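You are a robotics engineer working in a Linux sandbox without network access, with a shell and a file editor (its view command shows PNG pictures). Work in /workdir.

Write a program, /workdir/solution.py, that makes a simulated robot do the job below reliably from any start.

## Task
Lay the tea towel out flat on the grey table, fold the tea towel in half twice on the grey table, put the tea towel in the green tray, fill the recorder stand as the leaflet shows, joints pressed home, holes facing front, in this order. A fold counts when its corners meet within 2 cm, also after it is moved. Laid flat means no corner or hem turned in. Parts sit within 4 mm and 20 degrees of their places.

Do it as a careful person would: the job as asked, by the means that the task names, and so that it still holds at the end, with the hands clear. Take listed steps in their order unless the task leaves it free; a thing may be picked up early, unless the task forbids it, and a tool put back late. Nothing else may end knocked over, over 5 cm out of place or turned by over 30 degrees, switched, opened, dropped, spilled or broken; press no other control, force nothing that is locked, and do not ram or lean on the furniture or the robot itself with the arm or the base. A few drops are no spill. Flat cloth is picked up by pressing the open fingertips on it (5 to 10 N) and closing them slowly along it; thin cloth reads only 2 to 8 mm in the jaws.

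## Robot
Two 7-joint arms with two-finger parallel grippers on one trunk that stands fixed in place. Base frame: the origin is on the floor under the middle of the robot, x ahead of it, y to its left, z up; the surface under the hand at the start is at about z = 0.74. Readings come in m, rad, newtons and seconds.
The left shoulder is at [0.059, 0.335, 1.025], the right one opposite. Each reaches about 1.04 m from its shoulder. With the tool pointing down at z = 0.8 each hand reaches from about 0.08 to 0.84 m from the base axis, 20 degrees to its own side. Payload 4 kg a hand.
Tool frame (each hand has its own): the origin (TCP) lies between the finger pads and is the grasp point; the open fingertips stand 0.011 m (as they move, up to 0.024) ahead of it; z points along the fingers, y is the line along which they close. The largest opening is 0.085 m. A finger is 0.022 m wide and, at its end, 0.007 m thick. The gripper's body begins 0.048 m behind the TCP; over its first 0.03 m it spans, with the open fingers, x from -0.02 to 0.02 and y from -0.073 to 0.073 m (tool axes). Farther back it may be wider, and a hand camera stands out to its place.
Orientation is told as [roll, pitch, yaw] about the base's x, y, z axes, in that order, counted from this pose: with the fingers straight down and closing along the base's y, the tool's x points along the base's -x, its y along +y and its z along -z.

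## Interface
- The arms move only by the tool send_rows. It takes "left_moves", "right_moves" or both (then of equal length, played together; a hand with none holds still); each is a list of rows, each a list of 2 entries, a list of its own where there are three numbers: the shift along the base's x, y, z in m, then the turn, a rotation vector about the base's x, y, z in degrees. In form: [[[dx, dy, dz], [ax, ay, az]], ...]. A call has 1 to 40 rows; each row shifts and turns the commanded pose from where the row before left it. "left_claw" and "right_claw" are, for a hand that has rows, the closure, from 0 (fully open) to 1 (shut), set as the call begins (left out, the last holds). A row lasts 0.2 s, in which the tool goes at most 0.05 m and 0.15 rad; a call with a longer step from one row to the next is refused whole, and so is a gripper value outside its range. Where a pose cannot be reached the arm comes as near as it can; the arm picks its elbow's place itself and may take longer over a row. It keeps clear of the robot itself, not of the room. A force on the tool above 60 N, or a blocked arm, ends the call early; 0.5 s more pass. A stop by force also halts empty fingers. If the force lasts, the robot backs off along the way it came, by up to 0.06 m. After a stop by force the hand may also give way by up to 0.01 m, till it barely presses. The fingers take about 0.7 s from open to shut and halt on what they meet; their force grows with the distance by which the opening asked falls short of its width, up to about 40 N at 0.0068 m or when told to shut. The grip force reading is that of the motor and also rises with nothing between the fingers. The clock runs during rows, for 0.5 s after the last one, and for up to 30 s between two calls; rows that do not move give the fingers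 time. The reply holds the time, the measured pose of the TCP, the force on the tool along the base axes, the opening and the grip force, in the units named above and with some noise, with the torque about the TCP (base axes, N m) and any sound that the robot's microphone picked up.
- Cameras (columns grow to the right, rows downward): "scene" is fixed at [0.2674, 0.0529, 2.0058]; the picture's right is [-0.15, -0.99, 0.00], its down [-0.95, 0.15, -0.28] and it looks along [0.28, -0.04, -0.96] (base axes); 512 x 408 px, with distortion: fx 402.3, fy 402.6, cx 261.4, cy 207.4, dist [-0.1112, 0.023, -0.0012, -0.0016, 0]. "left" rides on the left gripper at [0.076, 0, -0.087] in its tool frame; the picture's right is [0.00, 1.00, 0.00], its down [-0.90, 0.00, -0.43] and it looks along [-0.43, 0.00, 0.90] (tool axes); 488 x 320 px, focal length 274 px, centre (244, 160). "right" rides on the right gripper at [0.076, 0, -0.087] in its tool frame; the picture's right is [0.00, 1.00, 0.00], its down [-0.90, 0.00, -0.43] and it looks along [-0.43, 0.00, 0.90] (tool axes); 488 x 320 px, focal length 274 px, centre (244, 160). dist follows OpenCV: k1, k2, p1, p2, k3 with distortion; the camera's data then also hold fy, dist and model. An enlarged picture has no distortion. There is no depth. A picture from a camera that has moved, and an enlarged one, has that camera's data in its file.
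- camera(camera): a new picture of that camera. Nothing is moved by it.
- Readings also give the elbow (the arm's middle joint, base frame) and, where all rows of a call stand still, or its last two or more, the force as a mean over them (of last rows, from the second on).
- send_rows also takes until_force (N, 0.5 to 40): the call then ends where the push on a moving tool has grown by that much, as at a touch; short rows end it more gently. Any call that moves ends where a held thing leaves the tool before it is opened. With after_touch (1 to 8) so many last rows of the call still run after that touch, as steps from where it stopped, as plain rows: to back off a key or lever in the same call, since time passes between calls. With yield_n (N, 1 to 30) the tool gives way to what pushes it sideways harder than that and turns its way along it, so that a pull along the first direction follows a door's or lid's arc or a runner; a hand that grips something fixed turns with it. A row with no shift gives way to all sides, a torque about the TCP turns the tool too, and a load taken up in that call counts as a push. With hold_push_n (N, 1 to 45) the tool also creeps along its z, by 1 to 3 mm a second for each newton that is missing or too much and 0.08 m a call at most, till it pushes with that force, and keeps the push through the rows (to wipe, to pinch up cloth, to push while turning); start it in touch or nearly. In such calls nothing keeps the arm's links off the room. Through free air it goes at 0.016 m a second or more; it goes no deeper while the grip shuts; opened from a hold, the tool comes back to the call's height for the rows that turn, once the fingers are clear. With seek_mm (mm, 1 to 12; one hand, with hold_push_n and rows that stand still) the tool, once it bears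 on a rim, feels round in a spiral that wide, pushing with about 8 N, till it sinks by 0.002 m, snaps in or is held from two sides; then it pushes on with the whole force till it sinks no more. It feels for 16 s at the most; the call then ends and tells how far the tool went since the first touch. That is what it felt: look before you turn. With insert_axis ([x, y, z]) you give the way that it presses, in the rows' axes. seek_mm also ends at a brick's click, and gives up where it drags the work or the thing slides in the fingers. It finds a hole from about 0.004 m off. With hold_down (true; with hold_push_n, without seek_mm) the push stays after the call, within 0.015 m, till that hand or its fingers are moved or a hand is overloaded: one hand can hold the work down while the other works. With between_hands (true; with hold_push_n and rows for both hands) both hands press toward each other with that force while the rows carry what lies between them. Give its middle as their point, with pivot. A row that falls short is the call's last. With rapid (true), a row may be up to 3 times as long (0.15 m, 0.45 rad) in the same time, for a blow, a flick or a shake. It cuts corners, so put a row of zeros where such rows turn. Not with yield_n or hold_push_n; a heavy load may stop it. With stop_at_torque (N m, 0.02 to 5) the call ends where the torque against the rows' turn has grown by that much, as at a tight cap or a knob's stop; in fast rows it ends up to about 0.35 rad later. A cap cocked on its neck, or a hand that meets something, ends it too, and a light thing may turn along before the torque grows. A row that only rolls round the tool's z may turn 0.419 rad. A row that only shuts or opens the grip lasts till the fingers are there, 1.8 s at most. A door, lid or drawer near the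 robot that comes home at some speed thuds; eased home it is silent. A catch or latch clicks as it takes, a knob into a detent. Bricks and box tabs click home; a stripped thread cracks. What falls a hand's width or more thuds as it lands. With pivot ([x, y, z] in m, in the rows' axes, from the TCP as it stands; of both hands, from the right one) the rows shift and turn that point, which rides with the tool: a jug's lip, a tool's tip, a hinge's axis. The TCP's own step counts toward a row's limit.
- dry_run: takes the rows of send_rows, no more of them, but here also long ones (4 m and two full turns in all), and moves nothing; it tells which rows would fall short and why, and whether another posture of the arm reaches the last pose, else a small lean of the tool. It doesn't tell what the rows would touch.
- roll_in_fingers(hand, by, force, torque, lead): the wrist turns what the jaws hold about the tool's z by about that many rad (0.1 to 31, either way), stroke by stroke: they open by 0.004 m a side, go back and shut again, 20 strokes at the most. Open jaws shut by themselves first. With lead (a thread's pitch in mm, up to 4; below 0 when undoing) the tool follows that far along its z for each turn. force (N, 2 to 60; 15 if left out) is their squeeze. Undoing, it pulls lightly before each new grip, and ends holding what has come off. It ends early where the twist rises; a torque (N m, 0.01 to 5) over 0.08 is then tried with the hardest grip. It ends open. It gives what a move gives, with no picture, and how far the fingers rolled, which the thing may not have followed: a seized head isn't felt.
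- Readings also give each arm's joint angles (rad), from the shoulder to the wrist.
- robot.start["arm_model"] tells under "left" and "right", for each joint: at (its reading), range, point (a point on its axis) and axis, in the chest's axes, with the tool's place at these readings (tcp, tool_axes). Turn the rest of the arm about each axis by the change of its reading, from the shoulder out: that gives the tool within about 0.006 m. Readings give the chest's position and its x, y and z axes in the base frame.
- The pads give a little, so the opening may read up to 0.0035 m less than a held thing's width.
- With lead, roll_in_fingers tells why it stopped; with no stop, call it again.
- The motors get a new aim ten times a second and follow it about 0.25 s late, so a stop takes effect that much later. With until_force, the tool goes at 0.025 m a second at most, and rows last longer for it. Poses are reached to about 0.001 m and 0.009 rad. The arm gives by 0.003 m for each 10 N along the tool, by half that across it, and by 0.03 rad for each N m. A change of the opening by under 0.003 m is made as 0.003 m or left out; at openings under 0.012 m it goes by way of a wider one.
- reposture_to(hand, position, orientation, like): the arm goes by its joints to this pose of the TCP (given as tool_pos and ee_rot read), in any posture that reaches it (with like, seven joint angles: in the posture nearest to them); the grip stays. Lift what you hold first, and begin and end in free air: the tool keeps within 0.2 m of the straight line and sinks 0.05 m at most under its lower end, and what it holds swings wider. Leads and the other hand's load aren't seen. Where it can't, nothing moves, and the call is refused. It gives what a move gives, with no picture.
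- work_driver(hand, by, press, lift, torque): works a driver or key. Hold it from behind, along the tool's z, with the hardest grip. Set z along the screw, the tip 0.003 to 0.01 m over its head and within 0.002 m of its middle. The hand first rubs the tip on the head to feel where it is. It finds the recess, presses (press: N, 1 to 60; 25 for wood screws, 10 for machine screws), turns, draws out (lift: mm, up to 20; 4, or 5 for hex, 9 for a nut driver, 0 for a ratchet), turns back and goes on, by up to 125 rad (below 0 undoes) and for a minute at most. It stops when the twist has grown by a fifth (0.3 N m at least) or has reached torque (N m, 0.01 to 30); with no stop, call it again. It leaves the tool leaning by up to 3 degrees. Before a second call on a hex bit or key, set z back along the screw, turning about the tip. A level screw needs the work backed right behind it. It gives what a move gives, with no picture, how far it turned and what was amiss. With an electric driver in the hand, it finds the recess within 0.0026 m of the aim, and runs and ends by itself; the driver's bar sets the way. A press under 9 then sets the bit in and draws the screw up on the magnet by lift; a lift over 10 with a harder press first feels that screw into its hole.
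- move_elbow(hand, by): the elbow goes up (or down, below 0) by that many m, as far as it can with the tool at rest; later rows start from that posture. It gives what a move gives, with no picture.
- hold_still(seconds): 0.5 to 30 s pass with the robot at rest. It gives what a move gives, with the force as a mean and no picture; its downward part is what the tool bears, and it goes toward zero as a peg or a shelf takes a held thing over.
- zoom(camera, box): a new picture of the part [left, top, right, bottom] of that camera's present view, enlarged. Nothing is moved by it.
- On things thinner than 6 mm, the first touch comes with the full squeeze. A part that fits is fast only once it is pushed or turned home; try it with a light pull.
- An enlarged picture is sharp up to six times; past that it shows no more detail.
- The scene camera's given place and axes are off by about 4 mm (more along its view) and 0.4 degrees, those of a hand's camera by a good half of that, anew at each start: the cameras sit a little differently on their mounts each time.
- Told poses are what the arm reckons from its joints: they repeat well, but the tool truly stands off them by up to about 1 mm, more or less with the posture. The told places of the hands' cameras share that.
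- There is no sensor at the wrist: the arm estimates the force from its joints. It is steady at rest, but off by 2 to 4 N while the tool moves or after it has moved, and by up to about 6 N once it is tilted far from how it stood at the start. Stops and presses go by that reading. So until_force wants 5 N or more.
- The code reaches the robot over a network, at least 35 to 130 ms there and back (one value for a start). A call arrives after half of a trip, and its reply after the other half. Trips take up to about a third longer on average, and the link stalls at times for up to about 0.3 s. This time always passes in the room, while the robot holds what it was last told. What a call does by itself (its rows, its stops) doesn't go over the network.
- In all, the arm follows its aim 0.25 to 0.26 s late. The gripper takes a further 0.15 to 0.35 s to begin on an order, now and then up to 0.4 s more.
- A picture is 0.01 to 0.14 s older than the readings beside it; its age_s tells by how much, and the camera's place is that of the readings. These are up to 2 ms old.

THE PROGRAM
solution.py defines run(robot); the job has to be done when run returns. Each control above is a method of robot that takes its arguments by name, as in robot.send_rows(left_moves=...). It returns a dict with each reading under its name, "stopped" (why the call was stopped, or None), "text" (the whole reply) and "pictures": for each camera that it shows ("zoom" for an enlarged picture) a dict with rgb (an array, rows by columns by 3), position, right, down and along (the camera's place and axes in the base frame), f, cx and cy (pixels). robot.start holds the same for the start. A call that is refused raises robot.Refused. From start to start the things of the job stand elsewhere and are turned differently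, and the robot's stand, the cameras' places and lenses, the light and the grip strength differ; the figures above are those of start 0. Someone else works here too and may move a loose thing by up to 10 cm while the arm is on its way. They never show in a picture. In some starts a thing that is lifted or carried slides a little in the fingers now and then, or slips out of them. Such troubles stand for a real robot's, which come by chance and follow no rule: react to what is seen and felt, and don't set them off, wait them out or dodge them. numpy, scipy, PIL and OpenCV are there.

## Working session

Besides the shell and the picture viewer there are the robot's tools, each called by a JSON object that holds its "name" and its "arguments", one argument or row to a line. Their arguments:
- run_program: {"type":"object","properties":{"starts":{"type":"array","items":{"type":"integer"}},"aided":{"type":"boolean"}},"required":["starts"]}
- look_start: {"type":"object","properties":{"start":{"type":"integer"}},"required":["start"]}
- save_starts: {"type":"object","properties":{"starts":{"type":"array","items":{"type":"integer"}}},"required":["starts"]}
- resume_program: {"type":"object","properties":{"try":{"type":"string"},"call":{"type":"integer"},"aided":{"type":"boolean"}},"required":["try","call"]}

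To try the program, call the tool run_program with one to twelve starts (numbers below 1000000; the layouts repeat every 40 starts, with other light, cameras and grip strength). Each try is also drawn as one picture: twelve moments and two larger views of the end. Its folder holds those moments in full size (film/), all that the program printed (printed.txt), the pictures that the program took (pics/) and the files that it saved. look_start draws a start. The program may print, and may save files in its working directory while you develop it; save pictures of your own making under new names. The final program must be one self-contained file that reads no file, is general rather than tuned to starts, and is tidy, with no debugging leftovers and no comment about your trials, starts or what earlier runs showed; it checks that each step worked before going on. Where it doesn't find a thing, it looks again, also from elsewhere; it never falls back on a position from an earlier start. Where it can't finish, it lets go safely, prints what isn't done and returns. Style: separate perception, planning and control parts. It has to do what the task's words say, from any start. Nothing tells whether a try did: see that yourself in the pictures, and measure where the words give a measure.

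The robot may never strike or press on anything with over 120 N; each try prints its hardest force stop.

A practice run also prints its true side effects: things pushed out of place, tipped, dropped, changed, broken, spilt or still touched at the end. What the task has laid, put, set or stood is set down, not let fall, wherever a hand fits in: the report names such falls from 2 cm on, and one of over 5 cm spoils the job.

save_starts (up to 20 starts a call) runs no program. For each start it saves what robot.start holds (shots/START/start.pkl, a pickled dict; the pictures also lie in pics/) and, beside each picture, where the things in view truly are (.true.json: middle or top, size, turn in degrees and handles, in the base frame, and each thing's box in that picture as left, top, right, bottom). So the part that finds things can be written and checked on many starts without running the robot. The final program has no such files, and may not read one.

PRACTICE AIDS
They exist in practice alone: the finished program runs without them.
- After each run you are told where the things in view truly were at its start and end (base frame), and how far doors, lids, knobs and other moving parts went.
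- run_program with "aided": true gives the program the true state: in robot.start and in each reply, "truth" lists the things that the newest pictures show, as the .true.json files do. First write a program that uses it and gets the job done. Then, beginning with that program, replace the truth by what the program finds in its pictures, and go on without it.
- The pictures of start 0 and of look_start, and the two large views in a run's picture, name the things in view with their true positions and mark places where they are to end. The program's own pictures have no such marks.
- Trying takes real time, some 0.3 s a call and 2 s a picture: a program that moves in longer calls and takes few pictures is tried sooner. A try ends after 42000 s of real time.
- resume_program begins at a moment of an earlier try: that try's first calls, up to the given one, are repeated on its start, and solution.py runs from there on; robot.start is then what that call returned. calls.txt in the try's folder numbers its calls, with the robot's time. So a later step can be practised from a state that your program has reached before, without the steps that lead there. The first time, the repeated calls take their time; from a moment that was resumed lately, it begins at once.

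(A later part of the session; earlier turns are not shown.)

View /workdir/view/a.png

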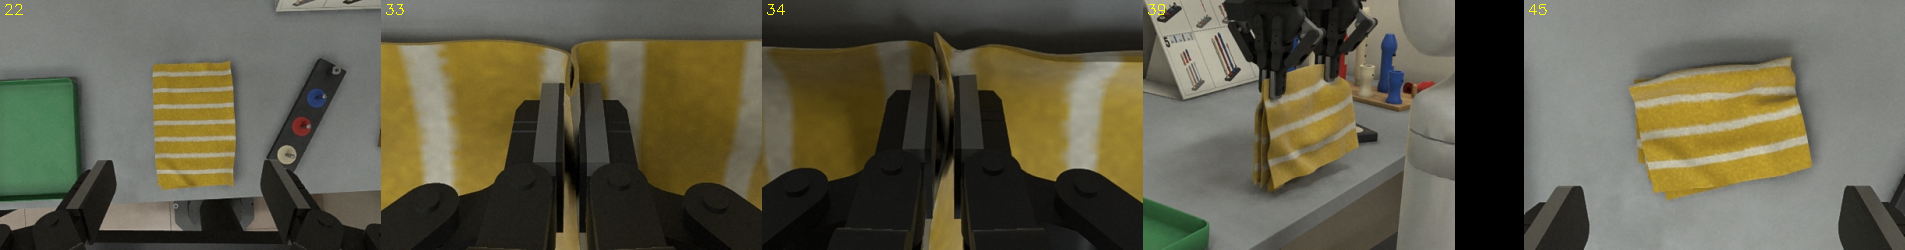

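```bash
cd /workdir && wc -l src/*.py && cat src/60_cloth.py
```

```text
    89 src/00_head.py
   132 src/10_picture.py
   176 src/20_scene.py
   142 src/30_towel.py
   254 src/40_parts.py
   251 src/50_reach.py
    54 src/55_scene.py
   133 src/60_cloth.py
   149 src/65_grasps.py
   124 src/70_arms.py
    62 src/75_survey.py
   192 src/80_towel.py
   300 src/90_recorder.py
  2058 total

FINGERTIP = 0.022
TOUCH_Z = TABLE_Z + 0.029
PINCH_OPENING = 0.052
CORNER_INSET = 0.042
CREASE_INSET = 0.02
FOLD_OPENING = 0.072
TIP_INSET = 0.018
HEM_MARGIN = 0.03


def towel_lane(scene):
    """The frame, on the table's front edge, of a strip beside the stand and the leaflet that takes the open towel."""
    table = scene.table
    things = ((scene.stand, STAND_SIZE), (scene.leaflet, LEAFLET_SIZE + 0.02), (scene.board, BOARD_SIZE + 0.08))
    free_from = max(table.local(frame.corners(size))[:, 1].max() for frame, size in things)
    for margin in (0.07, 0.055, 0.04):
        lane = Frame(table.world([-TABLE_SIZE[0] / 2, free_from + margin + TOWEL_SIZE[1] / 2]), table.angle)
        if length(lane.world(TOWEL_SIZE * [1, -0.42]) - SHOULDER['right'][:2]) < 0.77:
            break
    return lane


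def tray_berth(table):
    """Where the tray waits, at the table's front left, while the towel needs the room."""
    return Frame(table.world((TABLE_SIZE - TRAY_SIZE - [0.05, 0.03]) * [-0.5, 0.5]), table.angle)


def tray_slide(frames):
    """Poses of the left hand on the tray's left rim, all with one lean, for the tray in each of the frames."""
    for lean in sorted(range(-30, 45, 2), key=abs):
        poses = [Pose(at_height(frame.world([0, TRAY_SIZE[1] / 2 - 0.0015]), TRAY_RIM_Z + 0.007), frame.angle + 180,
                      lean * heading(frame.angle)) for frame in frames]
        if all(in_reach('left', pose) and in_reach('left', pose.backed(0.05)) for pose in poses):
            return poses
    raise Trouble('the tray is out of reach')


def room_for(hand, pose, opening, obstacles):
    """The clearance of the hand and the forearm, in the pose and on the way down to it; the fingertips may come closer."""
    wrist = pose.backed(WRIST_TO_TCP).p
    back = at_height(unit((SHOULDER[hand] - wrist)[:2]), 0.15)
    forearm = np.array([[*(wrist + far * back), 0.046] for far in np.arange(0, FOREARM, 0.04)])
    balls = hand_balls(opening)
    balls = balls[balls[:, 2] < -0.01]
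    return clearance(np.concatenate([placed(balls, pose), placed(balls, pose.backed(0.07)), forearm]), obstacles)


def pinch_pose(hand, place, jaw_line, near_yaw, obstacles=()):
    """A pose with both fingertips on the table, either side of the place along the line; None if there is none."""
    yaw = near_yaw + wrap(jaw_line + 90 - near_yaw, 90)
    for lean in sorted(range(-34, 35, 2), key=abs):
        pose = Pose(at_height(place, TOUCH_Z), yaw, lean * heading(yaw))
        if in_reach(hand, pose) and room_for(hand, pose, PINCH_OPENING, obstacles) > 0.008:
            return pose
    return None


def tip_pose(hand, point, yaw, obstacles=(), ways=(0,)):
    """A pose with the shut fingertips at the point, leaned no more than need be; None if there is none."""
    outward = bearing(np.asarray(point) - SHOULDER[hand])
    for lean, way in itertools.product(sorted(range(-50, 71, 2), key=abs), ways):
        pose = Pose(point, yaw, lean * heading(outward + way)).backed(FINGERTIP)
        if in_reach(hand, pose) and (not obstacles or room_for(hand, pose, 0, obstacles) > 0.015):
            return pose
    return None


@dataclass(eq=False)
class Hem:
    """Two tips of the towel, by the hand that takes each; `way` is 1 if it is drawn away from the robot, else -1."""
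    corners: dict
    way: int

    @staticmethod
    def of(first, last, lane):
        facing = wrap(bearing(last.tip - first.tip) - 90 - lane.angle)
        return Hem({'right': first, 'left': last}, 1) if -75 < facing < 105 else Hem({'left': first, 'right': last}, -1)

    @property
    def across(self):
        return self.corners['left'].tip - self.corners['right'].tip

    def laid_yaw(self, hand):
        return 180 - 45 * SIDE[hand] * self.way

    def pinches(self, lane, obstacles):
        """Poses that pinch the two tips along their diagonals; None if one of them cannot be reached."""
        askew = wrap(bearing(self.across) - 90 - lane.angle)
        poses = {hand: pinch_pose(hand, corner.tip + CORNER_INSET * heading(corner.inward), corner.inward,
                                  lane.angle + self.laid_yaw(hand) + askew, obstacles) for hand, corner in self.corners.items()}
        return None if None in poses.values() else poses

    def straightening(self, lane, obstacles):
        """Legs for two fingertips that press on the tips and draw the hem straight across the lane; None if there are none."""
        places = {hand: corner.tip + (TIP_INSET + min(corner.height, 0.02) / 2) * heading(corner.inward)
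                  for hand, corner in self.corners.items()}
        across, foremost = places['left'] - places['right'], self.way * max(self.way * lane.local(p)[0] for p in places.values())
        start = np.r_[(places['left'] + places['right']) / 2, lane.angle + wrap(bearing(across) - 90 - lane.angle), length(across)]
        end = np.r_[lane.world([np.clip(foremost + 0.02 * self.way, 0.04, 0.38), 0]), lane.angle, TOWEL_SIZE[1] - 0.04]
        legs = []
        for x, y, angle, width in np.linspace(start, end, 5):
            points = {hand: at_height(Frame(np.array([x, y]), angle).world([0, SIDE[hand] * width / 2]), TOUCH_Z - FINGERTIP)
                      for hand in HANDS}
            legs.append({hand: tip_pose(hand, point, angle + 180, obstacles, (0, -30, 30)) for hand, point in points.items()})
        return None if any(None in leg.values() for leg in legs) else legs


def laying_way(hang):
    """Pairs of (way still to go, height) on which hanging cloth grazes the table first and then stays taut."""
    arc = [((hang + 0.015) * (1 - np.sin(angle)), hang * np.cos(angle) - 0.004) for angle in np.radians([18, 36, 54, 72])]
    return [(hang + 0.085, hang + 0.015), (hang + 0.015, hang - 0.004), *arc, (0, 0.008)]


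def folding(crease, end, way, hang, grips):
    """Legs that lift the towel by a crease and lay it down, moving `way` along the x of the crease's frame at the end."""
    lay = [(end.world([-way * to_go, 0]), height) for to_go, height in laying_way(hang)]
    top = hang + 0.045
    stations = [(*crease.origin, crease.angle, 0.05),
                *np.linspace((*crease.origin, crease.angle, top), (*lay[0][0], end.angle, top), 5),
                *((*place, end.angle, height) for place, height in lay)]
    return [carrying(Frame(np.array([x, y]), angle), grips, [(0, height)])[0] for x, y, angle, height in stations]


def carrying(frame, grips, way):
    """Legs that take cloth along a way of (x, height) in a frame; `grips` holds each hand's y and yaw in it."""
    legs = [{hand: tip_pose(hand, at_height(frame.world([x, y]), TABLE_Z + height), frame.angle + yaw)
             for hand, (y, yaw) in grips.items()}
            for x, height in way]
    if any(None in leg.values() for leg in legs):
        raise Trouble('the towel cannot be carried there')
    return legs
```

```bash
cd /workdir && cat src/80_towel.py
```

```text
STANDBY = Pose([0.42, -0.37, 1.1], 180)
PRESS, FIRM_PRESS = 7, 18


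class TowelJob(Worker):
    """Lays the towel out, folds it twice and puts it in the tray."""

    def __init__(self, arms, scene):
        super().__init__(arms, scene)
        self.lane = towel_lane(scene)
        self.place = self.lane.world([0.25, -0.04])

    def see(self, size=0.6, distance=0.52):
        """Looks at the towel from above, and again where it is if it is not in the middle of the picture."""
        self.travel('right', STANDBY)
        elsewhere = [self.scene.table.world([-0.05, y]) for y in (0.05, 0.3, -0.15)]
        for _ in range(5):
            target = at_height(self.place, CLOTH_Z)
            above = self.look('left', target, 180, 0, distance, size)
            towel = above and Towel([above], Frame(self.place, self.lane.angle))
            if towel and towel.area > 0.01:
                self.place = towel.centre
                if above.shows(above.pixels(at_height(self.place + 1.04 * (towel.outline - self.place), CLOTH_Z))).all():
                    log('SEE', towel.area, self.arms.truth.get('tea towel'))  # DBG
                    return towel
            elif elsewhere:
                self.place = elsewhere.pop(0)
            size, distance = 0.6, 0.54
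        raise Trouble('the towel was not found')

    def see_from_aside(self, towel):
        pose, target, turn = self.arms.pose('left'), at_height(towel.centre, CLOTH_Z), turned([1, 0, 0], -16)
        self.arms.go({'left': Pose.of(target + turn @ (pose.p - target), turn @ pose.axes)})
        towel.aside = self.arms.close_up('left', target, 0.5)

    def slide_tray(self, goal):
        """Slides the tray by its rim, first across the table and then along it, or back the same way."""
        self.travel('right', STANDBY)
        table = self.scene.table
        for _ in range(4):
            tray = self.see_tray()
            if length(tray.origin - goal.origin) < 0.015 and abs(tray.angle - goal.angle) < 6:
                return
            inner, outer = sorted((table.local(frame.origin) for frame in (tray, goal)), key=lambda place: place[1])
            poses = tray_slide([tray, Frame(table.world([inner[0], outer[1]]), table.angle), goal])
            self.travel('left', poses[0].backed(0.05), but='tray', opening=0.03)
            if not self.arms.move({'left': poses[0]}, until_force=10):
                self.arms.stay(['left'], opening=0)
                if self.arms.gap('left') > 0.0008:
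                    self.arms.move(*({'left': pose} for pose in poses[1:]), step=0.02)
                self.arms.stay(['left'], opening=0.02)
            self.lift_off(['left'])
        raise Trouble('the tray did not slide')

    def see_tray(self):
        for place, distance in ((self.scene.tray.origin, 0.48), (self.scene.table.world([-0.08, 0.38]), 0.58)):
            picture = self.look('left', at_height(place, TABLE_Z), 180, 0, distance)
            tray = picture and find_tray([picture], self.scene.table)
            log('tray', tray, self.arms.truth.get('green tray'))  # DBG
            if tray:
                self.scene.tray = tray
                return tray
        raise Trouble('the tray was not found')

    def lift_off(self, hands):
        self.arms.move({hand: self.arms.pose(hand).backed(0.06) for hand in hands}, step=0.02)

    def press(self, poses, opening, force=PRESS):
        """Brings the fingertips down on the cloth and presses."""
        poses = {hand: pose.backed(finger_reach(opening) - finger_reach(0)) for hand, pose in poses.items()}
        apart = poses['left'].p - poses.get('right', STANDBY).p
        above = {hand: pose.backed(0.08) for hand, pose in poses.items()}
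        self.travel('left', above['left'].shifted(unit(apart) * max(0, 0.26 - length(apart))), opening=opening)
        if 'right' in poses:
            self.travel('right', above['right'], hand_balls(opening), opening=opening)
        self.arms.move(above, poses, step=0.025)
        if not self.arms.arrived(poses, 0.02):
            raise Trouble('a hand did not get down to the towel')
        self.arms.stay(poses, 3, hold_push_n=force)

    def shift(self, ways, **options):
        self.arms.send({hand: [[[*(way / 2), 0], [0, 0, 0]]] * 2 for hand, way in ways.items()}, **options)

    def shut(self, hands, force=PRESS):
        for opening in np.arange(self.arms.gap('left') - 0.011, 0.013, -0.011):
            self.arms.stay(hands, 2, opening=opening, hold_push_n=force)
        self.arms.stay(hands, 2, opening=0, hold_push_n=force)

    def unpinch(self, hands, opening):
        for part in (0.5, 1):
            self.arms.stay(hands, 1, opening=part * opening, hold_push_n=FIRM_PRESS)

    def straighten(self, legs):
        self.press(legs[0], 0)
        sunk = {hand: self.arms.pose(hand).p - legs[0][hand].p for hand in HANDS}
        self.arms.move(*({hand: leg[hand].shifted(sunk[hand]) for hand in HANDS} for leg in legs[1:]), step=0.012,
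                       hold_push_n=PRESS)
        self.lift_off(HANDS)
        self.place = self.lane.world([self.lane.local(self.place)[0], 0])

    def span(self):
        return np.subtract(*(self.arms.pose(hand).backed(-FINGERTIP).p[:2] for hand in HANDS))

    def stretch(self, widest):
        """Draws the hands apart until the cloth between them is taut; returns how far apart they are then."""
        along, pulls = unit(self.span()), []
        while length(self.span()) < widest:
            self.shift({hand: SIDE[hand] * 0.0025 * along for hand in HANDS})
            pulls.append((self.arms.force('right') - self.arms.force('left'))[:2] @ along)
            if pulls[-1] - min(pulls) > 5 or len(pulls) > 30:
                break
        log('stretch', length(self.span()), np.array(pulls))  # DBG
        self.shift({hand: -SIDE[hand] * 0.0025 * along for hand in HANDS})
        return length(self.span())

    def lay_out(self, hem, pinches):
        """Lifts the towel by two tips until it hangs free, and draws it out along the lane."""
        lane, along = self.lane, unit(hem.across)
        self.press(pinches, PINCH_OPENING)
        self.shift({hand: -SIDE[hand] * 0.009 * along for hand in HANDS}, hold_push_n=PRESS)
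        self.shut(HANDS)
        grips = lambda width: {hand: (SIDE[hand] * width / 2, hem.laid_yaw(hand)) for hand in HANDS}
        x = np.clip(lane.local(self.place)[0], 0.1, 0.3)
        self.arms.go({hand: pose.backed(0.05) for hand, pose in ((hand, self.arms.pose(hand)) for hand in HANDS)},
                     *carrying(lane, grips(min(length(self.span()), 0.19)), [(x, 0.22), (x, 0.41)]), step=0.03)
        held = grips(self.stretch(0.25))
        inset = CORNER_INSET / np.sqrt(2)
        if hem.way > 0:
            end, way = HEM_MARGIN + TOWEL_SIZE[0] - inset, [(-0.025, 0.41), (-0.025, 0.3)]
        else:
            end, way = HEM_MARGIN + inset, [(0.48, 0.41)]
        way += list(np.linspace(way[-1], (end - 0.09 * hem.way, 0.05), 4)[1:])
        down = {hand: pinch_pose(hand, lane.world([end - 0.01 * hem.way, y]), lane.angle + yaw - 90, lane.angle + yaw)
                for hand, (y, yaw) in held.items()}
        legs = carrying(lane, held, way)
        self.arms.go(legs[0], step=0.025)
        self.arms.stay(HANDS, 3)
        self.arms.keep('scene', self.arms.robot.camera(camera='scene'))  # DBG
        self.arms.go(*legs[1:], down, step=0.025)
        self.arms.stay(HANDS, 3, hold_push_n=5)
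        for part in (0.5, 1):
            self.shift({hand: heading(lane.angle + SIDE[hand] * (90 - 45 * hem.way)) * PINCH_OPENING / 4 for hand in HANDS},
                       opening=part * PINCH_OPENING, hold_push_n=5)
        self.lift_off(HANDS)
        self.place = lane.world([HEM_MARGIN + TOWEL_SIZE[0] / 2, 0])

    def fold(self, sheet, end, way, yaws, opening, force):
        """Pinches the towel at both ends of its middle line, lifts it so that the halves hang together, and lays it down."""
        _, left, _, right = sheet.middles
        crease = Frame((left + right) / 2, bearing(left - right) - 90)
        width, half = length(left - right) - 2 * CREASE_INSET, sheet.sides[1::2].mean() / 2
        self.press({hand: pinch_pose(hand, crease.world([0, SIDE[hand] * width / 2]), crease.angle, yaw, self.scene.obstacles())
                    for hand, yaw in yaws.items()}, opening, force)
        self.shut(HANDS, force)
        grips = {hand: (SIDE[hand] * length(self.span()) / 2, yaw) for hand, yaw in yaws.items()}
        legs = folding(crease, end, way, half - opening / 2 + 0.005, grips)
        self.arms.go(*legs[:7], step=0.02)
        self.arms.stay(HANDS, 3)
        self.spy()  # DBG
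        self.arms.go(*legs[7:], step=0.015)
        self.arms.stay(HANDS, opening=opening - 0.015)
        self.arms.go({hand: self.arms.pose(hand).shifted(at_height(0.015 * way * end.axes[0], 0.06)) for hand in HANDS}, step=0.02)
        self.place = end.world([way * (0.02 - half / 2), 0])

    def spy(self):  # DBG
        arms = self.arms; r = arms.robot; c = r.camera(camera='scene')['pictures']['scene']; arms.calls += 1  # DBG
        d = (arms.pose('left').p + arms.pose('right' if arms.gap('right') < .02 else 'left').p) / 2; d[2] = (d[2] + .74) / 2; h = d[2] - .66; d = d - c['position']  # DBG
        u, v = np.array([c['cx'], c['cy']]) + c['f'] * np.array([d @ c['right'], d @ c['down']]) / (d @ c['along']); h *= c['f'] / (d @ c['along']); H, W = c['rgb'].shape[:2]  # DBG
        with contextlib.suppress(Exception): arms.keep('scene', r.zoom(camera='scene', box=[int(np.clip(a, 0, m)) for a, m in zip((u - 1.3 * h, v - h, u + 1.3 * h, v + h), (W, H, W, H))]))  # DBG

    def spread(self):
        straight = False
        for _ in range(5):
            towel = self.see()
            if towel.area > 0.95 * TOWEL_SIZE.prod():
                return
            self.see_from_aside(towel)
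            obstacles = self.scene.obstacles()
            for merit, first, last in towel.hems():
                hem = Hem.of(first, last, self.lane)
                pinches, legs = hem.pinches(self.lane, obstacles), None if straight else hem.straightening(self.lane, obstacles)
                log('hem', merit, hem, pinches, legs and legs[0])  # DBG
                if legs and not (pinches and length(hem.across) > 0.28):
                    self.straighten(legs)
                    straight = True
                    break
                if pinches:
                    self.lay_out(hem, pinches)
                    straight = False
                    break
```

```bash
cd /workdir && cat src/70_arms.py
```

```text
# ============================================================================
# Control
# ============================================================================

STILL = [[0, 0, 0], [0, 0, 0]]


class Arms:
    """Moves the hands through poses and takes their pictures."""

    def __init__(self, robot):
        self.robot, self.now = robot, robot.start
        self.mount = {hand: np.zeros(6) for hand in HANDS}
        self.grey = {hand: None for hand in HANDS}
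        self.samples = {hand: [] for hand in HANDS}
        self.chains = {hand: Chain(robot.start['arm_model'][hand], robot.start['chest position']) for hand in HANDS}
        self.walls = room_blocks(Frame(np.array([1.0, 0.12]), 0))
        self.heard = ''
        self.calls = 0  # DBG

    def pose(self, hand):
        axes = Rotation.from_euler('xyz', self.now[hand + '_ee_rot']).as_matrix() @ DOWN_AXES
        pose = Pose.of(self.now[hand + '_tool_pos'], axes)
        roll = np.degrees(self.now[hand + '_joint angles'][6])
        return Pose.of(pose.p, axes, middle_yaw(hand, pose) - SIDE[hand] * roll)

    def gap(self, hand):
        return self.now[hand + '_finger_gap']

    def force(self, hand):
        return np.array(self.now[hand + '_ft_force'])

    def rows(self, legs, step):
        """Rows that take the hands together through legs, each a dict of poses by hand."""
        at = {hand: self.pose(hand) for hand in legs[0]}
        rows = {hand: [] for hand in at}
        for leg in legs:
            count = int(max(max(length(leg[h].p - at[h].p) / step, at[h].turn_to(leg[h]) / 8) for h in at)) + 1
            for hand in at:
                way = [at[hand].toward(leg[hand], t) for t in np.linspace(0, 1, count + 1)]
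                rows[hand] += [[(b.p - a.p).tolist(), Rotation.from_matrix(b.axes @ a.axes.T).as_rotvec(degrees=True).tolist()]
                               for a, b in zip(way, way[1:])]
            at = leg
        return rows

    def send(self, rows, opening=None, **options):
        for first in range(0, len(next(iter(rows.values()))), 40):
            moves = {hand + '_moves': own[first:first + 40] for hand, own in rows.items()}
            claws = {hand + '_claw': float(np.clip(1 - opening / WIDEST, 0, 1)) for hand in rows if opening is not None}
            self.now = self.robot.send_rows(**moves, **claws, **options)
            self.heard += str(self.now.get('heard') or '')
            self.calls += 1  # DBG
            log(f"   #{self.calls} t{self.now['time_s']:.0f}", *[f"{h[0]}{self.pose(h)} F{self.now[h + '_ft_force']} g{self.gap(h)} e{np.round(self.now[h + '_elbow'], 2).tolist()}" for h in rows], *options.values(), self.now.get('heard', ''), (self.now['stopped'] or '').split(':')[-1][:50], *[l for l in self.now['text'].splitlines() if 'leant' in l or 'first touch' in l])  # DBG
            if getattr(self, 'watch', 0): log('      C', *[(np.array(t['own_corners']) * 1000 - [0, 0, 740]).round().astype(int).tolist() + [t['top_z']] for t in self.now.get('truth') or [] if t['name'] == 'tea towel'])  # DBG
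            if self.now['stopped']:
                break
        return self.now['stopped']

    def move(self, *legs, step=0.045, rest=0, **options):
        """Moves through the legs; returns why the move was stopped, if it was."""
        return self.send({hand: rows + [STILL] * rest for hand, rows in self.rows(legs, step).items()}, **options)

    def arrived(self, leg, within=0.006):
        return all(length(self.pose(hand).p - pose.p) < within and self.pose(hand).turn_to(pose) < 600 * within
                   for hand, pose in leg.items())

    def go(self, *legs, step=0.045, **options):
        """A move through free air that has to arrive; an elbow that swings aside is raised on the way."""
        rows, raised = self.rows(legs, step), False
        while any(rows.values()):
            safe = {hand: self.chains[hand].safe_rows(self.now[hand + '_joint angles'], own, self.walls)
                    for hand, own in rows.items()}
            hand = min(safe, key=safe.get)
            count = max(safe[hand], raised)
            if count and self.send({hand: own[:count] for hand, own in rows.items()}, **options):
                raise Trouble(self.now['stopped'])
            rows = {hand: own[count:] for hand, own in rows.items()}
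            if rows[hand]:
                self.raise_elbow(hand)
                raised = True
        if not self.arrived(legs[-1]):
            if not self.arrived(legs[-1], 0.03) or self.move(legs[-1], step=step) or not self.arrived(legs[-1]):
                log('SHORT', legs[-1], [l for l in self.now['text'].splitlines() if 'short' in l])  # DBG
                raise Trouble('a hand did not get where it was sent')

    def raise_elbow(self, hand):
        pose = dict(position=self.now[hand + '_tool_pos'], orientation=self.now[hand + '_ee_rot'])
        with contextlib.suppress(self.robot.Refused):
            for angles in self.chains[hand].untwisting(self.now[hand + '_joint angles']):
                self.calls += 1; t0 = self.now['time_s']; q0 = self.now[hand + '_joint angles']  # DBG
                self.now = self.robot.reposture_to(hand=hand, like=angles.tolist(), **pose)
                log('   elbow', hand, q0[2], angles[2], np.abs(angles - self.now[hand + '_joint angles']).max(), 'dev', length(self.chains[hand].joints((angles + q0) / 2)[0][7] - self.chains[hand].joints(angles)[0][7]), self.now['time_s'] - t0)  # DBG

    def stay(self, hands, rows=1, **options):
        return self.send({hand: [STILL] * rows for hand in hands}, **options)

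    def tune(self, hand, pictures):
        """Learns from these pictures and earlier ones how a camera sits and how it shows grey."""
        self.samples[hand] = self.samples[hand][:5] + pictures
        self.mount[hand] = mount_error(self.samples[hand])
        self.grey[hand] = table_grey(self.samples[hand][:5])

    def tuned(self, hand, data):
        return Picture(data, self.mount[hand], self.grey[hand])

    def picture(self, hand):
        reply = self.robot.camera(camera=hand)
        self.keep(hand, reply)  # DBG
        return self.tuned(hand, reply['pictures'][hand])

    def close_up(self, hand, target, size):
        """An enlarged picture that shows at least `size` about the target."""
        seen = (self.pose(hand).local(target) - CAMERA_IN_TOOL) @ turned([0, -1, 0], CAMERA_TILT)
        half = PICTURE_SIZE / 2 * np.clip(FOCAL * size / seen[2] / PICTURE_SIZE[1], 1 / 6, 1)
        middle = np.clip(PICTURE_SIZE / 2 + FOCAL * np.array([seen[1], -seen[0]]) / seen[2], half, PICTURE_SIZE - half)
        reply = self.robot.zoom(camera=hand, box=[round(value) for value in (*(middle - half), *(middle + half))])
        self.keep(hand, reply)  # DBG
        return self.tuned(hand, reply['pictures']['zoom'])

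    def keep(self, hand, reply):  # DBG
        self.calls += 1; self.truth = {t['name']: t for t in reply.get('truth') or []}  # DBG
        KEEP.append(dict(next(iter(reply['pictures'].values())), hand=hand, call=self.calls, truth=self.truth, mount=self.mount.get(hand), grey=self.grey.get(hand), poses={h: (self.pose(h).p, self.pose(h).yaw, self.pose(h).lean, self.gap(h)) for h in HANDS}))  # DBG
```

```bash
cd /workdir && cat src/00_head.py src/30_towel.py src/75_survey.py src/55_scene.py
```

```text
"""Folds the tea towel into the tray, then fills the recorder stand.

The file has three parts: perception (pictures to poses), planning (poses to
hand poses, no robot calls) and control (the moves, each with its check).
Lengths are in metres, angles in degrees, places in the base frame.
"""
import contextlib
import itertools
from dataclasses import dataclass, field, replace

import cv2
import numpy as np
from scipy import ndimage, optimize
from scipy.spatial.transform import Rotation
import os, sys, pickle, time  # DBG
LOG = open('log.txt', 'a') if os.path.basename(os.path.dirname(os.getcwd())) == 'runs' else sys.stdout  # DBG
def log(*a): print(*[np.round(x, 4).tolist() if isinstance(x, (np.ndarray, float)) else x for x in a], file=LOG, flush=True)  # DBG
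KEEP = []  # DBG

HANDS = ('left', 'right')
SIDE = {'left': 1, 'right': -1}
OTHER = {'left': 'right', 'right': 'left'}
UP = np.array([0.0, 0.0, 1.0])
TABLE_Z = 0.74
TABLE_SIZE = np.array([0.64, 1.2])
TRAY_SIZE = np.array([0.28, 0.225])
TRAY_RIM_Z = TABLE_Z + 0.03


class Trouble(Exception):
    """A step did not work."""


def heading(degrees):
    return np.array([np.cos(np.radians(degrees)), np.sin(np.radians(degrees))])


def bearing(vector):
    return float(np.degrees(np.arctan2(vector[1], vector[0])))


def wrap(degrees, half=180.0):
    return (degrees + half) % (2 * half) - half


def length(vector):
    return float(np.linalg.norm(vector))


def unit(vector):
    vector = np.asarray(vector, float)
    return vector / (np.linalg.norm(vector, axis=-1, keepdims=True) + 1e-12)


def at_height(points, z):
    points = np.asarray(points, float)[..., :2]
    return np.concatenate([points, np.broadcast_to(z, points.shape[:-1])[..., None]], -1)


def turned(axis, degrees):
    return Rotation.from_rotvec(np.asarray(axis, float) * degrees, degrees=True).as_matrix()


def outside(*gaps):
    """Signed distance from a shape that is bounded in several directions at right angles."""
    gaps = np.array(gaps)
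    return np.linalg.norm(np.maximum(gaps, 0), axis=0) + np.minimum(gaps.max(0), 0)


@dataclass(eq=False)
class Frame:
    """A place and a direction on the table."""
    origin: np.ndarray
    angle: float

    @property
    def axes(self):
        return np.array([heading(self.angle), heading(self.angle + 90)])

    def world(self, local):
        return self.origin + np.asarray(local, float) @ self.axes

    def local(self, points):
        return (np.asarray(points, float)[..., :2] - self.origin) @ self.axes.T

    def corners(self, size):
        return self.world(np.array([[1, 1], [-1, 1], [-1, -1], [1, -1]]) * np.asarray(size) / 2)



TOWEL_SIZE = np.array([0.39, 0.29])
STRIPES = 7
STRIPE_FROM_HEM = 0.03
STRIPE_WIDTH = 0.009
CLOTH_Z = TABLE_Z + 0.002


@dataclass(eq=False)
class Corner:
    """A tip of the towel's outline; `sharp` and `free` tell how like a flat corner it is, close to it and farther in."""
    tip: np.ndarray
    inward: float
    sharp: float
    free: float
    height: float


@dataclass(eq=False)
class Sheet:
    """Four straight sides fitted to the towel's outline; `fault` is how far the outline strays from them."""
    corners: np.ndarray
    fault: float

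    @property
    def middles(self):
        """The middles of the far, left, near and right side."""
        return (self.corners + np.roll(self.corners, 1, 0)) / 2

    @property
    def sides(self):
        return np.linalg.norm(self.corners - np.roll(self.corners, 1, 0), axis=1)

    def misfit(self, size):
        return float(np.abs(self.sides - np.tile(size[::-1], 2)).max())


class Towel:
    """The towel as a picture from above shows it; a second picture gives the heights of its tips."""

    def __init__(self, pictures, frame, aside=None, z=CLOTH_Z, step=0.001):
        self.above, self.aside = pictures[0], aside
        self.grid = Grid(frame, (0.7, 0.7), step)
        self.yellow = mosaic(pictures, self.grid, 'yellow', z)
        cloth = cv2.morphologyEx((self.yellow > 0.5).astype(np.uint8), cv2.MORPH_OPEN, self.grid.disc(0.003))
        joined = cv2.morphologyEx(cloth, cv2.MORPH_CLOSE, self.grid.disc(0.024))
        labels, count = ndimage.label(joined)
        sizes = ndimage.sum(joined, labels, range(count + 1))
        self.mask = ndimage.binary_fill_holes((labels == np.argmax(sizes)) & (joined > 0))
        self.area = self.mask.sum() * step ** 2
        if self.area > 0.005:
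            self.yellow *= cv2.dilate(self.mask.astype(np.uint8), self.grid.disc(0.007))
            line = max(cv2.findContours(self.mask.astype(np.uint8), cv2.RETR_EXTERNAL, cv2.CHAIN_APPROX_NONE)[0], key=len)
            self.outline = self.grid.world(line[:, 0, ::-1])
            self.centre = self.grid.world(ndimage.center_of_mass(self.mask))

    def sheet(self):
        frame = self.grid.frame
        frame = Frame(self.centre, frame.angle + wrap(cv2.minAreaRect(self.outline.astype(np.float32))[2] - frame.angle, 45))
        points, lines = frame.local(self.outline), []
        scaled = points / np.abs(points).max(0)
        for angle in range(0, 360, 90):
            out, along = heading(angle), heading(angle + 90)
            side = points[scaled @ out > 1.1 * np.abs(scaled @ along)]
            slope, offset = np.polyfit(side @ along, side @ out, 1) if len(side) > 5 else (0, 0)
            lines.append([*(out - slope * along), -offset])
        crossings = np.cross(lines, np.roll(lines, -1, 0))
        corners = frame.world(crossings[:, :2] / crossings[:, 2:])
        rim = np.concatenate([np.linspace(a, b, 200) for a, b in zip(corners, np.roll(corners, 1, 0))])
        apart = np.linalg.norm(rim[:, None] - self.outline, axis=2)
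        return Sheet(corners, float(max(apart.min(0).max(), apart.min(1).max())))

    def corner_match(self, frame, turn, reach):
        """How like a flat corner with its first stripe the cloth looks, up to `reach` from the tip; 1 at best.

        The frame points inward from the tip; `turn` is 1 where a short hem ends, going anticlockwise, and -1 where it begins.
        """
        steps = np.arange(-0.011, reach, 0.002)
        along, across = np.meshgrid(steps, steps, indexing='ij')
        inside = (along > 0) & (across > 0)
        off_stripe = np.abs(across - STRIPE_FROM_HEM) - STRIPE_WIDTH / 2
        yellow = self.grid.read(self.yellow, Frame(frame.origin, frame.angle - 45 * turn).world(np.stack([along, turn * across], -1)))
        near_tip = along + across < 0.024
        faults = [1 - yellow[inside & (off_stripe > 0.001)].mean(), 1 - yellow[inside & near_tip].mean(),
                  yellow[inside & (off_stripe < -0.001)].mean(), yellow[across < 0].mean(), yellow[along < 0].mean()]
        return 1 - float(np.dot(faults, [1, 0.5, 0.5, 1, 1]))

    def raised(self, place):
        """The point on the line of sight through a place at which both pictures show the same cloth."""
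        if self.aside is None:
            return at_height(place, CLOTH_Z)
        patch = at_height(Grid(Frame(place, 0), (0.024, 0.024), 0.001).points, CLOTH_Z)
        first, pixels = self.above.sample(self.above.like('yellow'), patch)[0], self.above.pixels(patch)

        def misfit(z):
            second, seen = self.aside.sample(self.aside.like('yellow'), self.above.on_plane(pixels, z))
            return np.abs(first - second).mean() if seen.all() else 1.0

        return self.above.on_plane(self.above.pixels(at_height(place, CLOTH_Z)), min(np.arange(0, 0.05, 0.002) + TABLE_Z, key=misfit))

    def corner(self, tip, inward, turn):
        frame, sharp = max((polished(Frame(tip, inward + more), lambda f: self.corner_match(f, turn, 0.04), 0.003, 6)
                            for more in (-12, 12)), key=lambda result: result[1])
        if length(frame.origin - tip) > 0.012:
            frame = Frame(tip, inward)
            sharp = self.corner_match(frame, turn, 0.04)
        point = self.raised(frame.world([0.005, 0]))
        return Corner(point[:2] - 0.005 * heading(frame.angle), frame.angle, sharp, self.corner_match(frame, turn, 0.062),
                      point[2] - TABLE_Z)

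    def tips(self):
        """The outline's pointed places, as their number in it and their inward direction."""
        line, span = self.outline, int(0.014 / self.grid.step)
        back, ahead = unit(np.roll(line, span, 0) - line), unit(np.roll(line, -span, 0) - line)
        bend = np.degrees(np.arctan2(ahead[:, 0] * back[:, 1] - ahead[:, 1] * back[:, 0], -(back * ahead).sum(1)))
        bend = ndimage.gaussian_filter1d(bend, 2, mode='wrap')
        peaks = np.flatnonzero((bend == ndimage.maximum_filter1d(bend, 2 * span, mode='wrap')) & (bend > 30))
        return [(i, bearing(ahead[i] - back[i]) + 90) for i in peaks]

    def stripe_ends(self):
        """1 at each place of the outline where a stripe runs out, and below 0 where one runs along it."""
        along = unit(np.roll(self.outline, -6, 0) - np.roll(self.outline, 6, 0))
        white = self.grid.read(self.yellow, self.outline + 0.004 * along[:, ::-1] * [-1, 1]) < 0.5
        marks = np.zeros(len(white))
        for run, in ndimage.find_objects(ndimage.label(white)[0]):
            size = (run.stop - run.start) * self.grid.step
            marks[(run.start + run.stop) // 2] = float(size > 0.003) if size < 0.022 else -size / 0.04
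        return marks

    def hems(self):
        """Pairs of tips, anticlockwise, the most like the ends of a short hem first."""
        tips, marks, pairs = self.tips(), self.stripe_ends(), []
        corners = {(i, turn): self.corner(self.outline[i], inward, turn) for i, inward in tips for turn in (-1, 1)}
        for (i, _), (j, _) in itertools.permutations(tips, 2):
            first, last = corners[i, -1], corners[j, 1]
            between = np.arange(i, i + (j - i) % len(marks)) % len(marks)
            way, chord = cv2.arcLength(self.outline[between][::5].astype(np.float32), False), length(first.tip - last.tip)
            if 0.15 < chord < 0.32:
                merit = first.sharp + last.sharp - 0.2 * abs(marks[between].sum() - STRIPES) - 10 * max(0, way - 0.31)
                pairs.append((merit, first, last))
        return sorted(pairs, key=lambda pair: -pair[0])


SURVEY_VIEWS = [((0.6, 0.33), 80, 20, 0.48), ((0.6, 0.1), 280, 25, 0.5), ((0.68, 0.28), 180, 0, 0.5),
                ((0.45, 0.28), 180, 0, 0.5)]
SECOND_VIEWS = [((0.62, 0.4), 180, 0, 0.58), ((0.7, 0.16), 180, -8, 0.56), ((0.42, 0.2), 180, 0, 0.58)]
REST = {hand: Pose([0.45, 0.4 * SIDE[hand], 1.13], 180 + 90 * SIDE[hand]) for hand in HANDS}


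def look_round(arms, views):
    """Pictures by both hands; each view is given for the left hand, and the right one mirrors it."""
    pictures = {hand: [] for hand in HANDS}
    for (x, y), yaw, tilt, distance in views:
        arms.go({hand: eye([x, y * SIDE[hand], TABLE_Z], 180 + (yaw - 180) * SIDE[hand], tilt, distance) for hand in HANDS})
        for hand in HANDS:
            pictures[hand].append(arms.picture(hand))
    return pictures


def survey(arms):
    """Tunes the hand cameras and finds the table and the large things on it."""
    for hand in HANDS:
        arms.raise_elbow(hand)
    arms.go({hand: arms.pose(hand).at_z(1.1) for hand in HANDS}, opening=WIDEST)
    pictures = []
    for hand, own in look_round(arms, SURVEY_VIEWS).items():
        arms.tune(hand, own + [Picture(arms.robot.start['pictures'][hand])])
        pictures += [arms.tuned(hand, picture.data) for picture in own]
    for again in (True, False):
        table = find_table(pictures)
        things = [table and find(pictures, table) for find in (find_tray, find_leaflet, find_stand, find_board)]
        log('survey', table, things)  # DBG
        if None not in things:
            arms.walls = room_blocks(table)
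            return Scene(table, *things), pictures
        if again:
            pictures = sum(look_round(arms, SECOND_VIEWS).values(), [])
    raise Trouble('the table, tray, leaflet, stand or board was not found')


class Worker:
    """What the two jobs share: getting a hand about the table and looking at things."""

    def __init__(self, arms, scene):
        self.arms, self.scene = arms, scene

    def obstacles(self, hand, but=None):
        return self.scene.obstacles(but) + [OtherHand(self.arms.pose(OTHER[hand]))]

    def travel(self, hand, goal, balls=None, but=None, **options):
        balls = hand_balls(WIDEST) if balls is None else balls
        way = route(hand, self.arms.pose(hand), goal, balls, self.obstacles(hand, but))
        if way is None:
            raise Trouble('there is no clear way for the hand')
        self.arms.go(*({hand: pose} for pose in way), **options)

    def look(self, hand, target, yaw, tilt, distance, size=None, screens=()):
        """A picture of the target by an empty hand, enlarged to a thing's size if that is given."""
        pose = viewpoint(hand, target, yaw, tilt, distance, self.obstacles(hand), screens)
        if pose is None:
            return None
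        self.travel(hand, pose, opening=WIDEST)
        return self.arms.picture(hand) if size is None else self.arms.close_up(hand, target, size)


SEAT_Z = {'rod': STAND_TOP_Z, 'foot': STAND_TOP_Z, 'middle': STAND_TOP_Z + 0.046, 'head': STAND_TOP_Z + 0.202}
LEAFLET_ORDER = [('rod', 'orange')] + [(kind, colour) for kind in ('foot', 'middle', 'head') for colour in COLOURS]


@dataclass(eq=False)
class Scene:
    """What is known of the things on the table."""
    table: Frame
    tray: Frame
    leaflet: Frame
    stand: Frame
    board: Frame
    loose: dict = field(default_factory=dict)
    fitted: list = field(default_factory=list)
    heap: Block = None

    def seat(self, kind, colour):
        """The part as it sits in the stand."""
        return Part(kind, colour, at_height(self.stand.world([SEAT_X[colour], 0]), SEAT_Z[kind]),
                    front=None if kind == 'rod' else at_height(-heading(self.stand.angle), 0.0))

    def support(self, place):
        """The height of the table, or of the board or stand that lies on it there."""
        for frame, size, top in ((self.board, BOARD_SIZE, BOARD_TOP_Z), (self.stand, STAND_SIZE, STAND_TOP_Z)):
            if box_distance(*frame.local(place), size) < 0.008:
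                return top
        return TABLE_Z

    def parts(self, but=None):
        known = {**self.loose, **{key: self.seat(*key) for key in self.fitted}}
        return [part for key, part in known.items() if key != but]

    def search(self, pictures, key, grid):
        """Looks for a loose part in the pictures, away from the things that could be taken for it."""
        places = grid.points.reshape(-1, 2)
        allowed = (box_distance(*self.leaflet.local(places).T, LEAFLET_SIZE) > -0.02) \
            & (box_distance(*self.table.local(places).T, TABLE_SIZE) < 0)
        for other in self.parts(key) + stand_discs(self.stand):
            if other.colour == key[1]:
                allowed &= other.distance(at_height(places, other.middle[2])) > 0.008
        return find_part(pictures, *key, grid, allowed.reshape(grid.shape), self.support)

    def obstacles(self, but=None):
        """All that a hand has to keep clear of, save the table top and the thing named."""
        things = room_blocks(self.table) + self.parts(but) + [
            Tent(self.leaflet, LEAFLET_SIZE, TABLE_Z + LEAFLET_HEIGHT), Block(self.stand, STAND_SIZE, STAND_TOP_Z),
            Block(self.board, BOARD_SIZE, BOARD_TOP_Z if self.loose or self.fitted else BOARD_TOP_Z + 0.21)]
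        things += [Part('peg', 'black', at_height(self.stand.world([x, 0]), STAND_TOP_Z + 0.006)) for x in SEAT_X.values()]
        things += [Part('peg', 'wood', at_height(self.board.world([x, y]), BOARD_TOP_Z))
                   for x in np.arange(-2, 3) * 0.064 for y in (-0.034, 0.034)]
        things += [Block(self.tray, TRAY_SIZE, TRAY_RIM_Z)] if but != 'tray' else []
        return things + ([self.heap] if self.heap and but != 'towel' else [])
```

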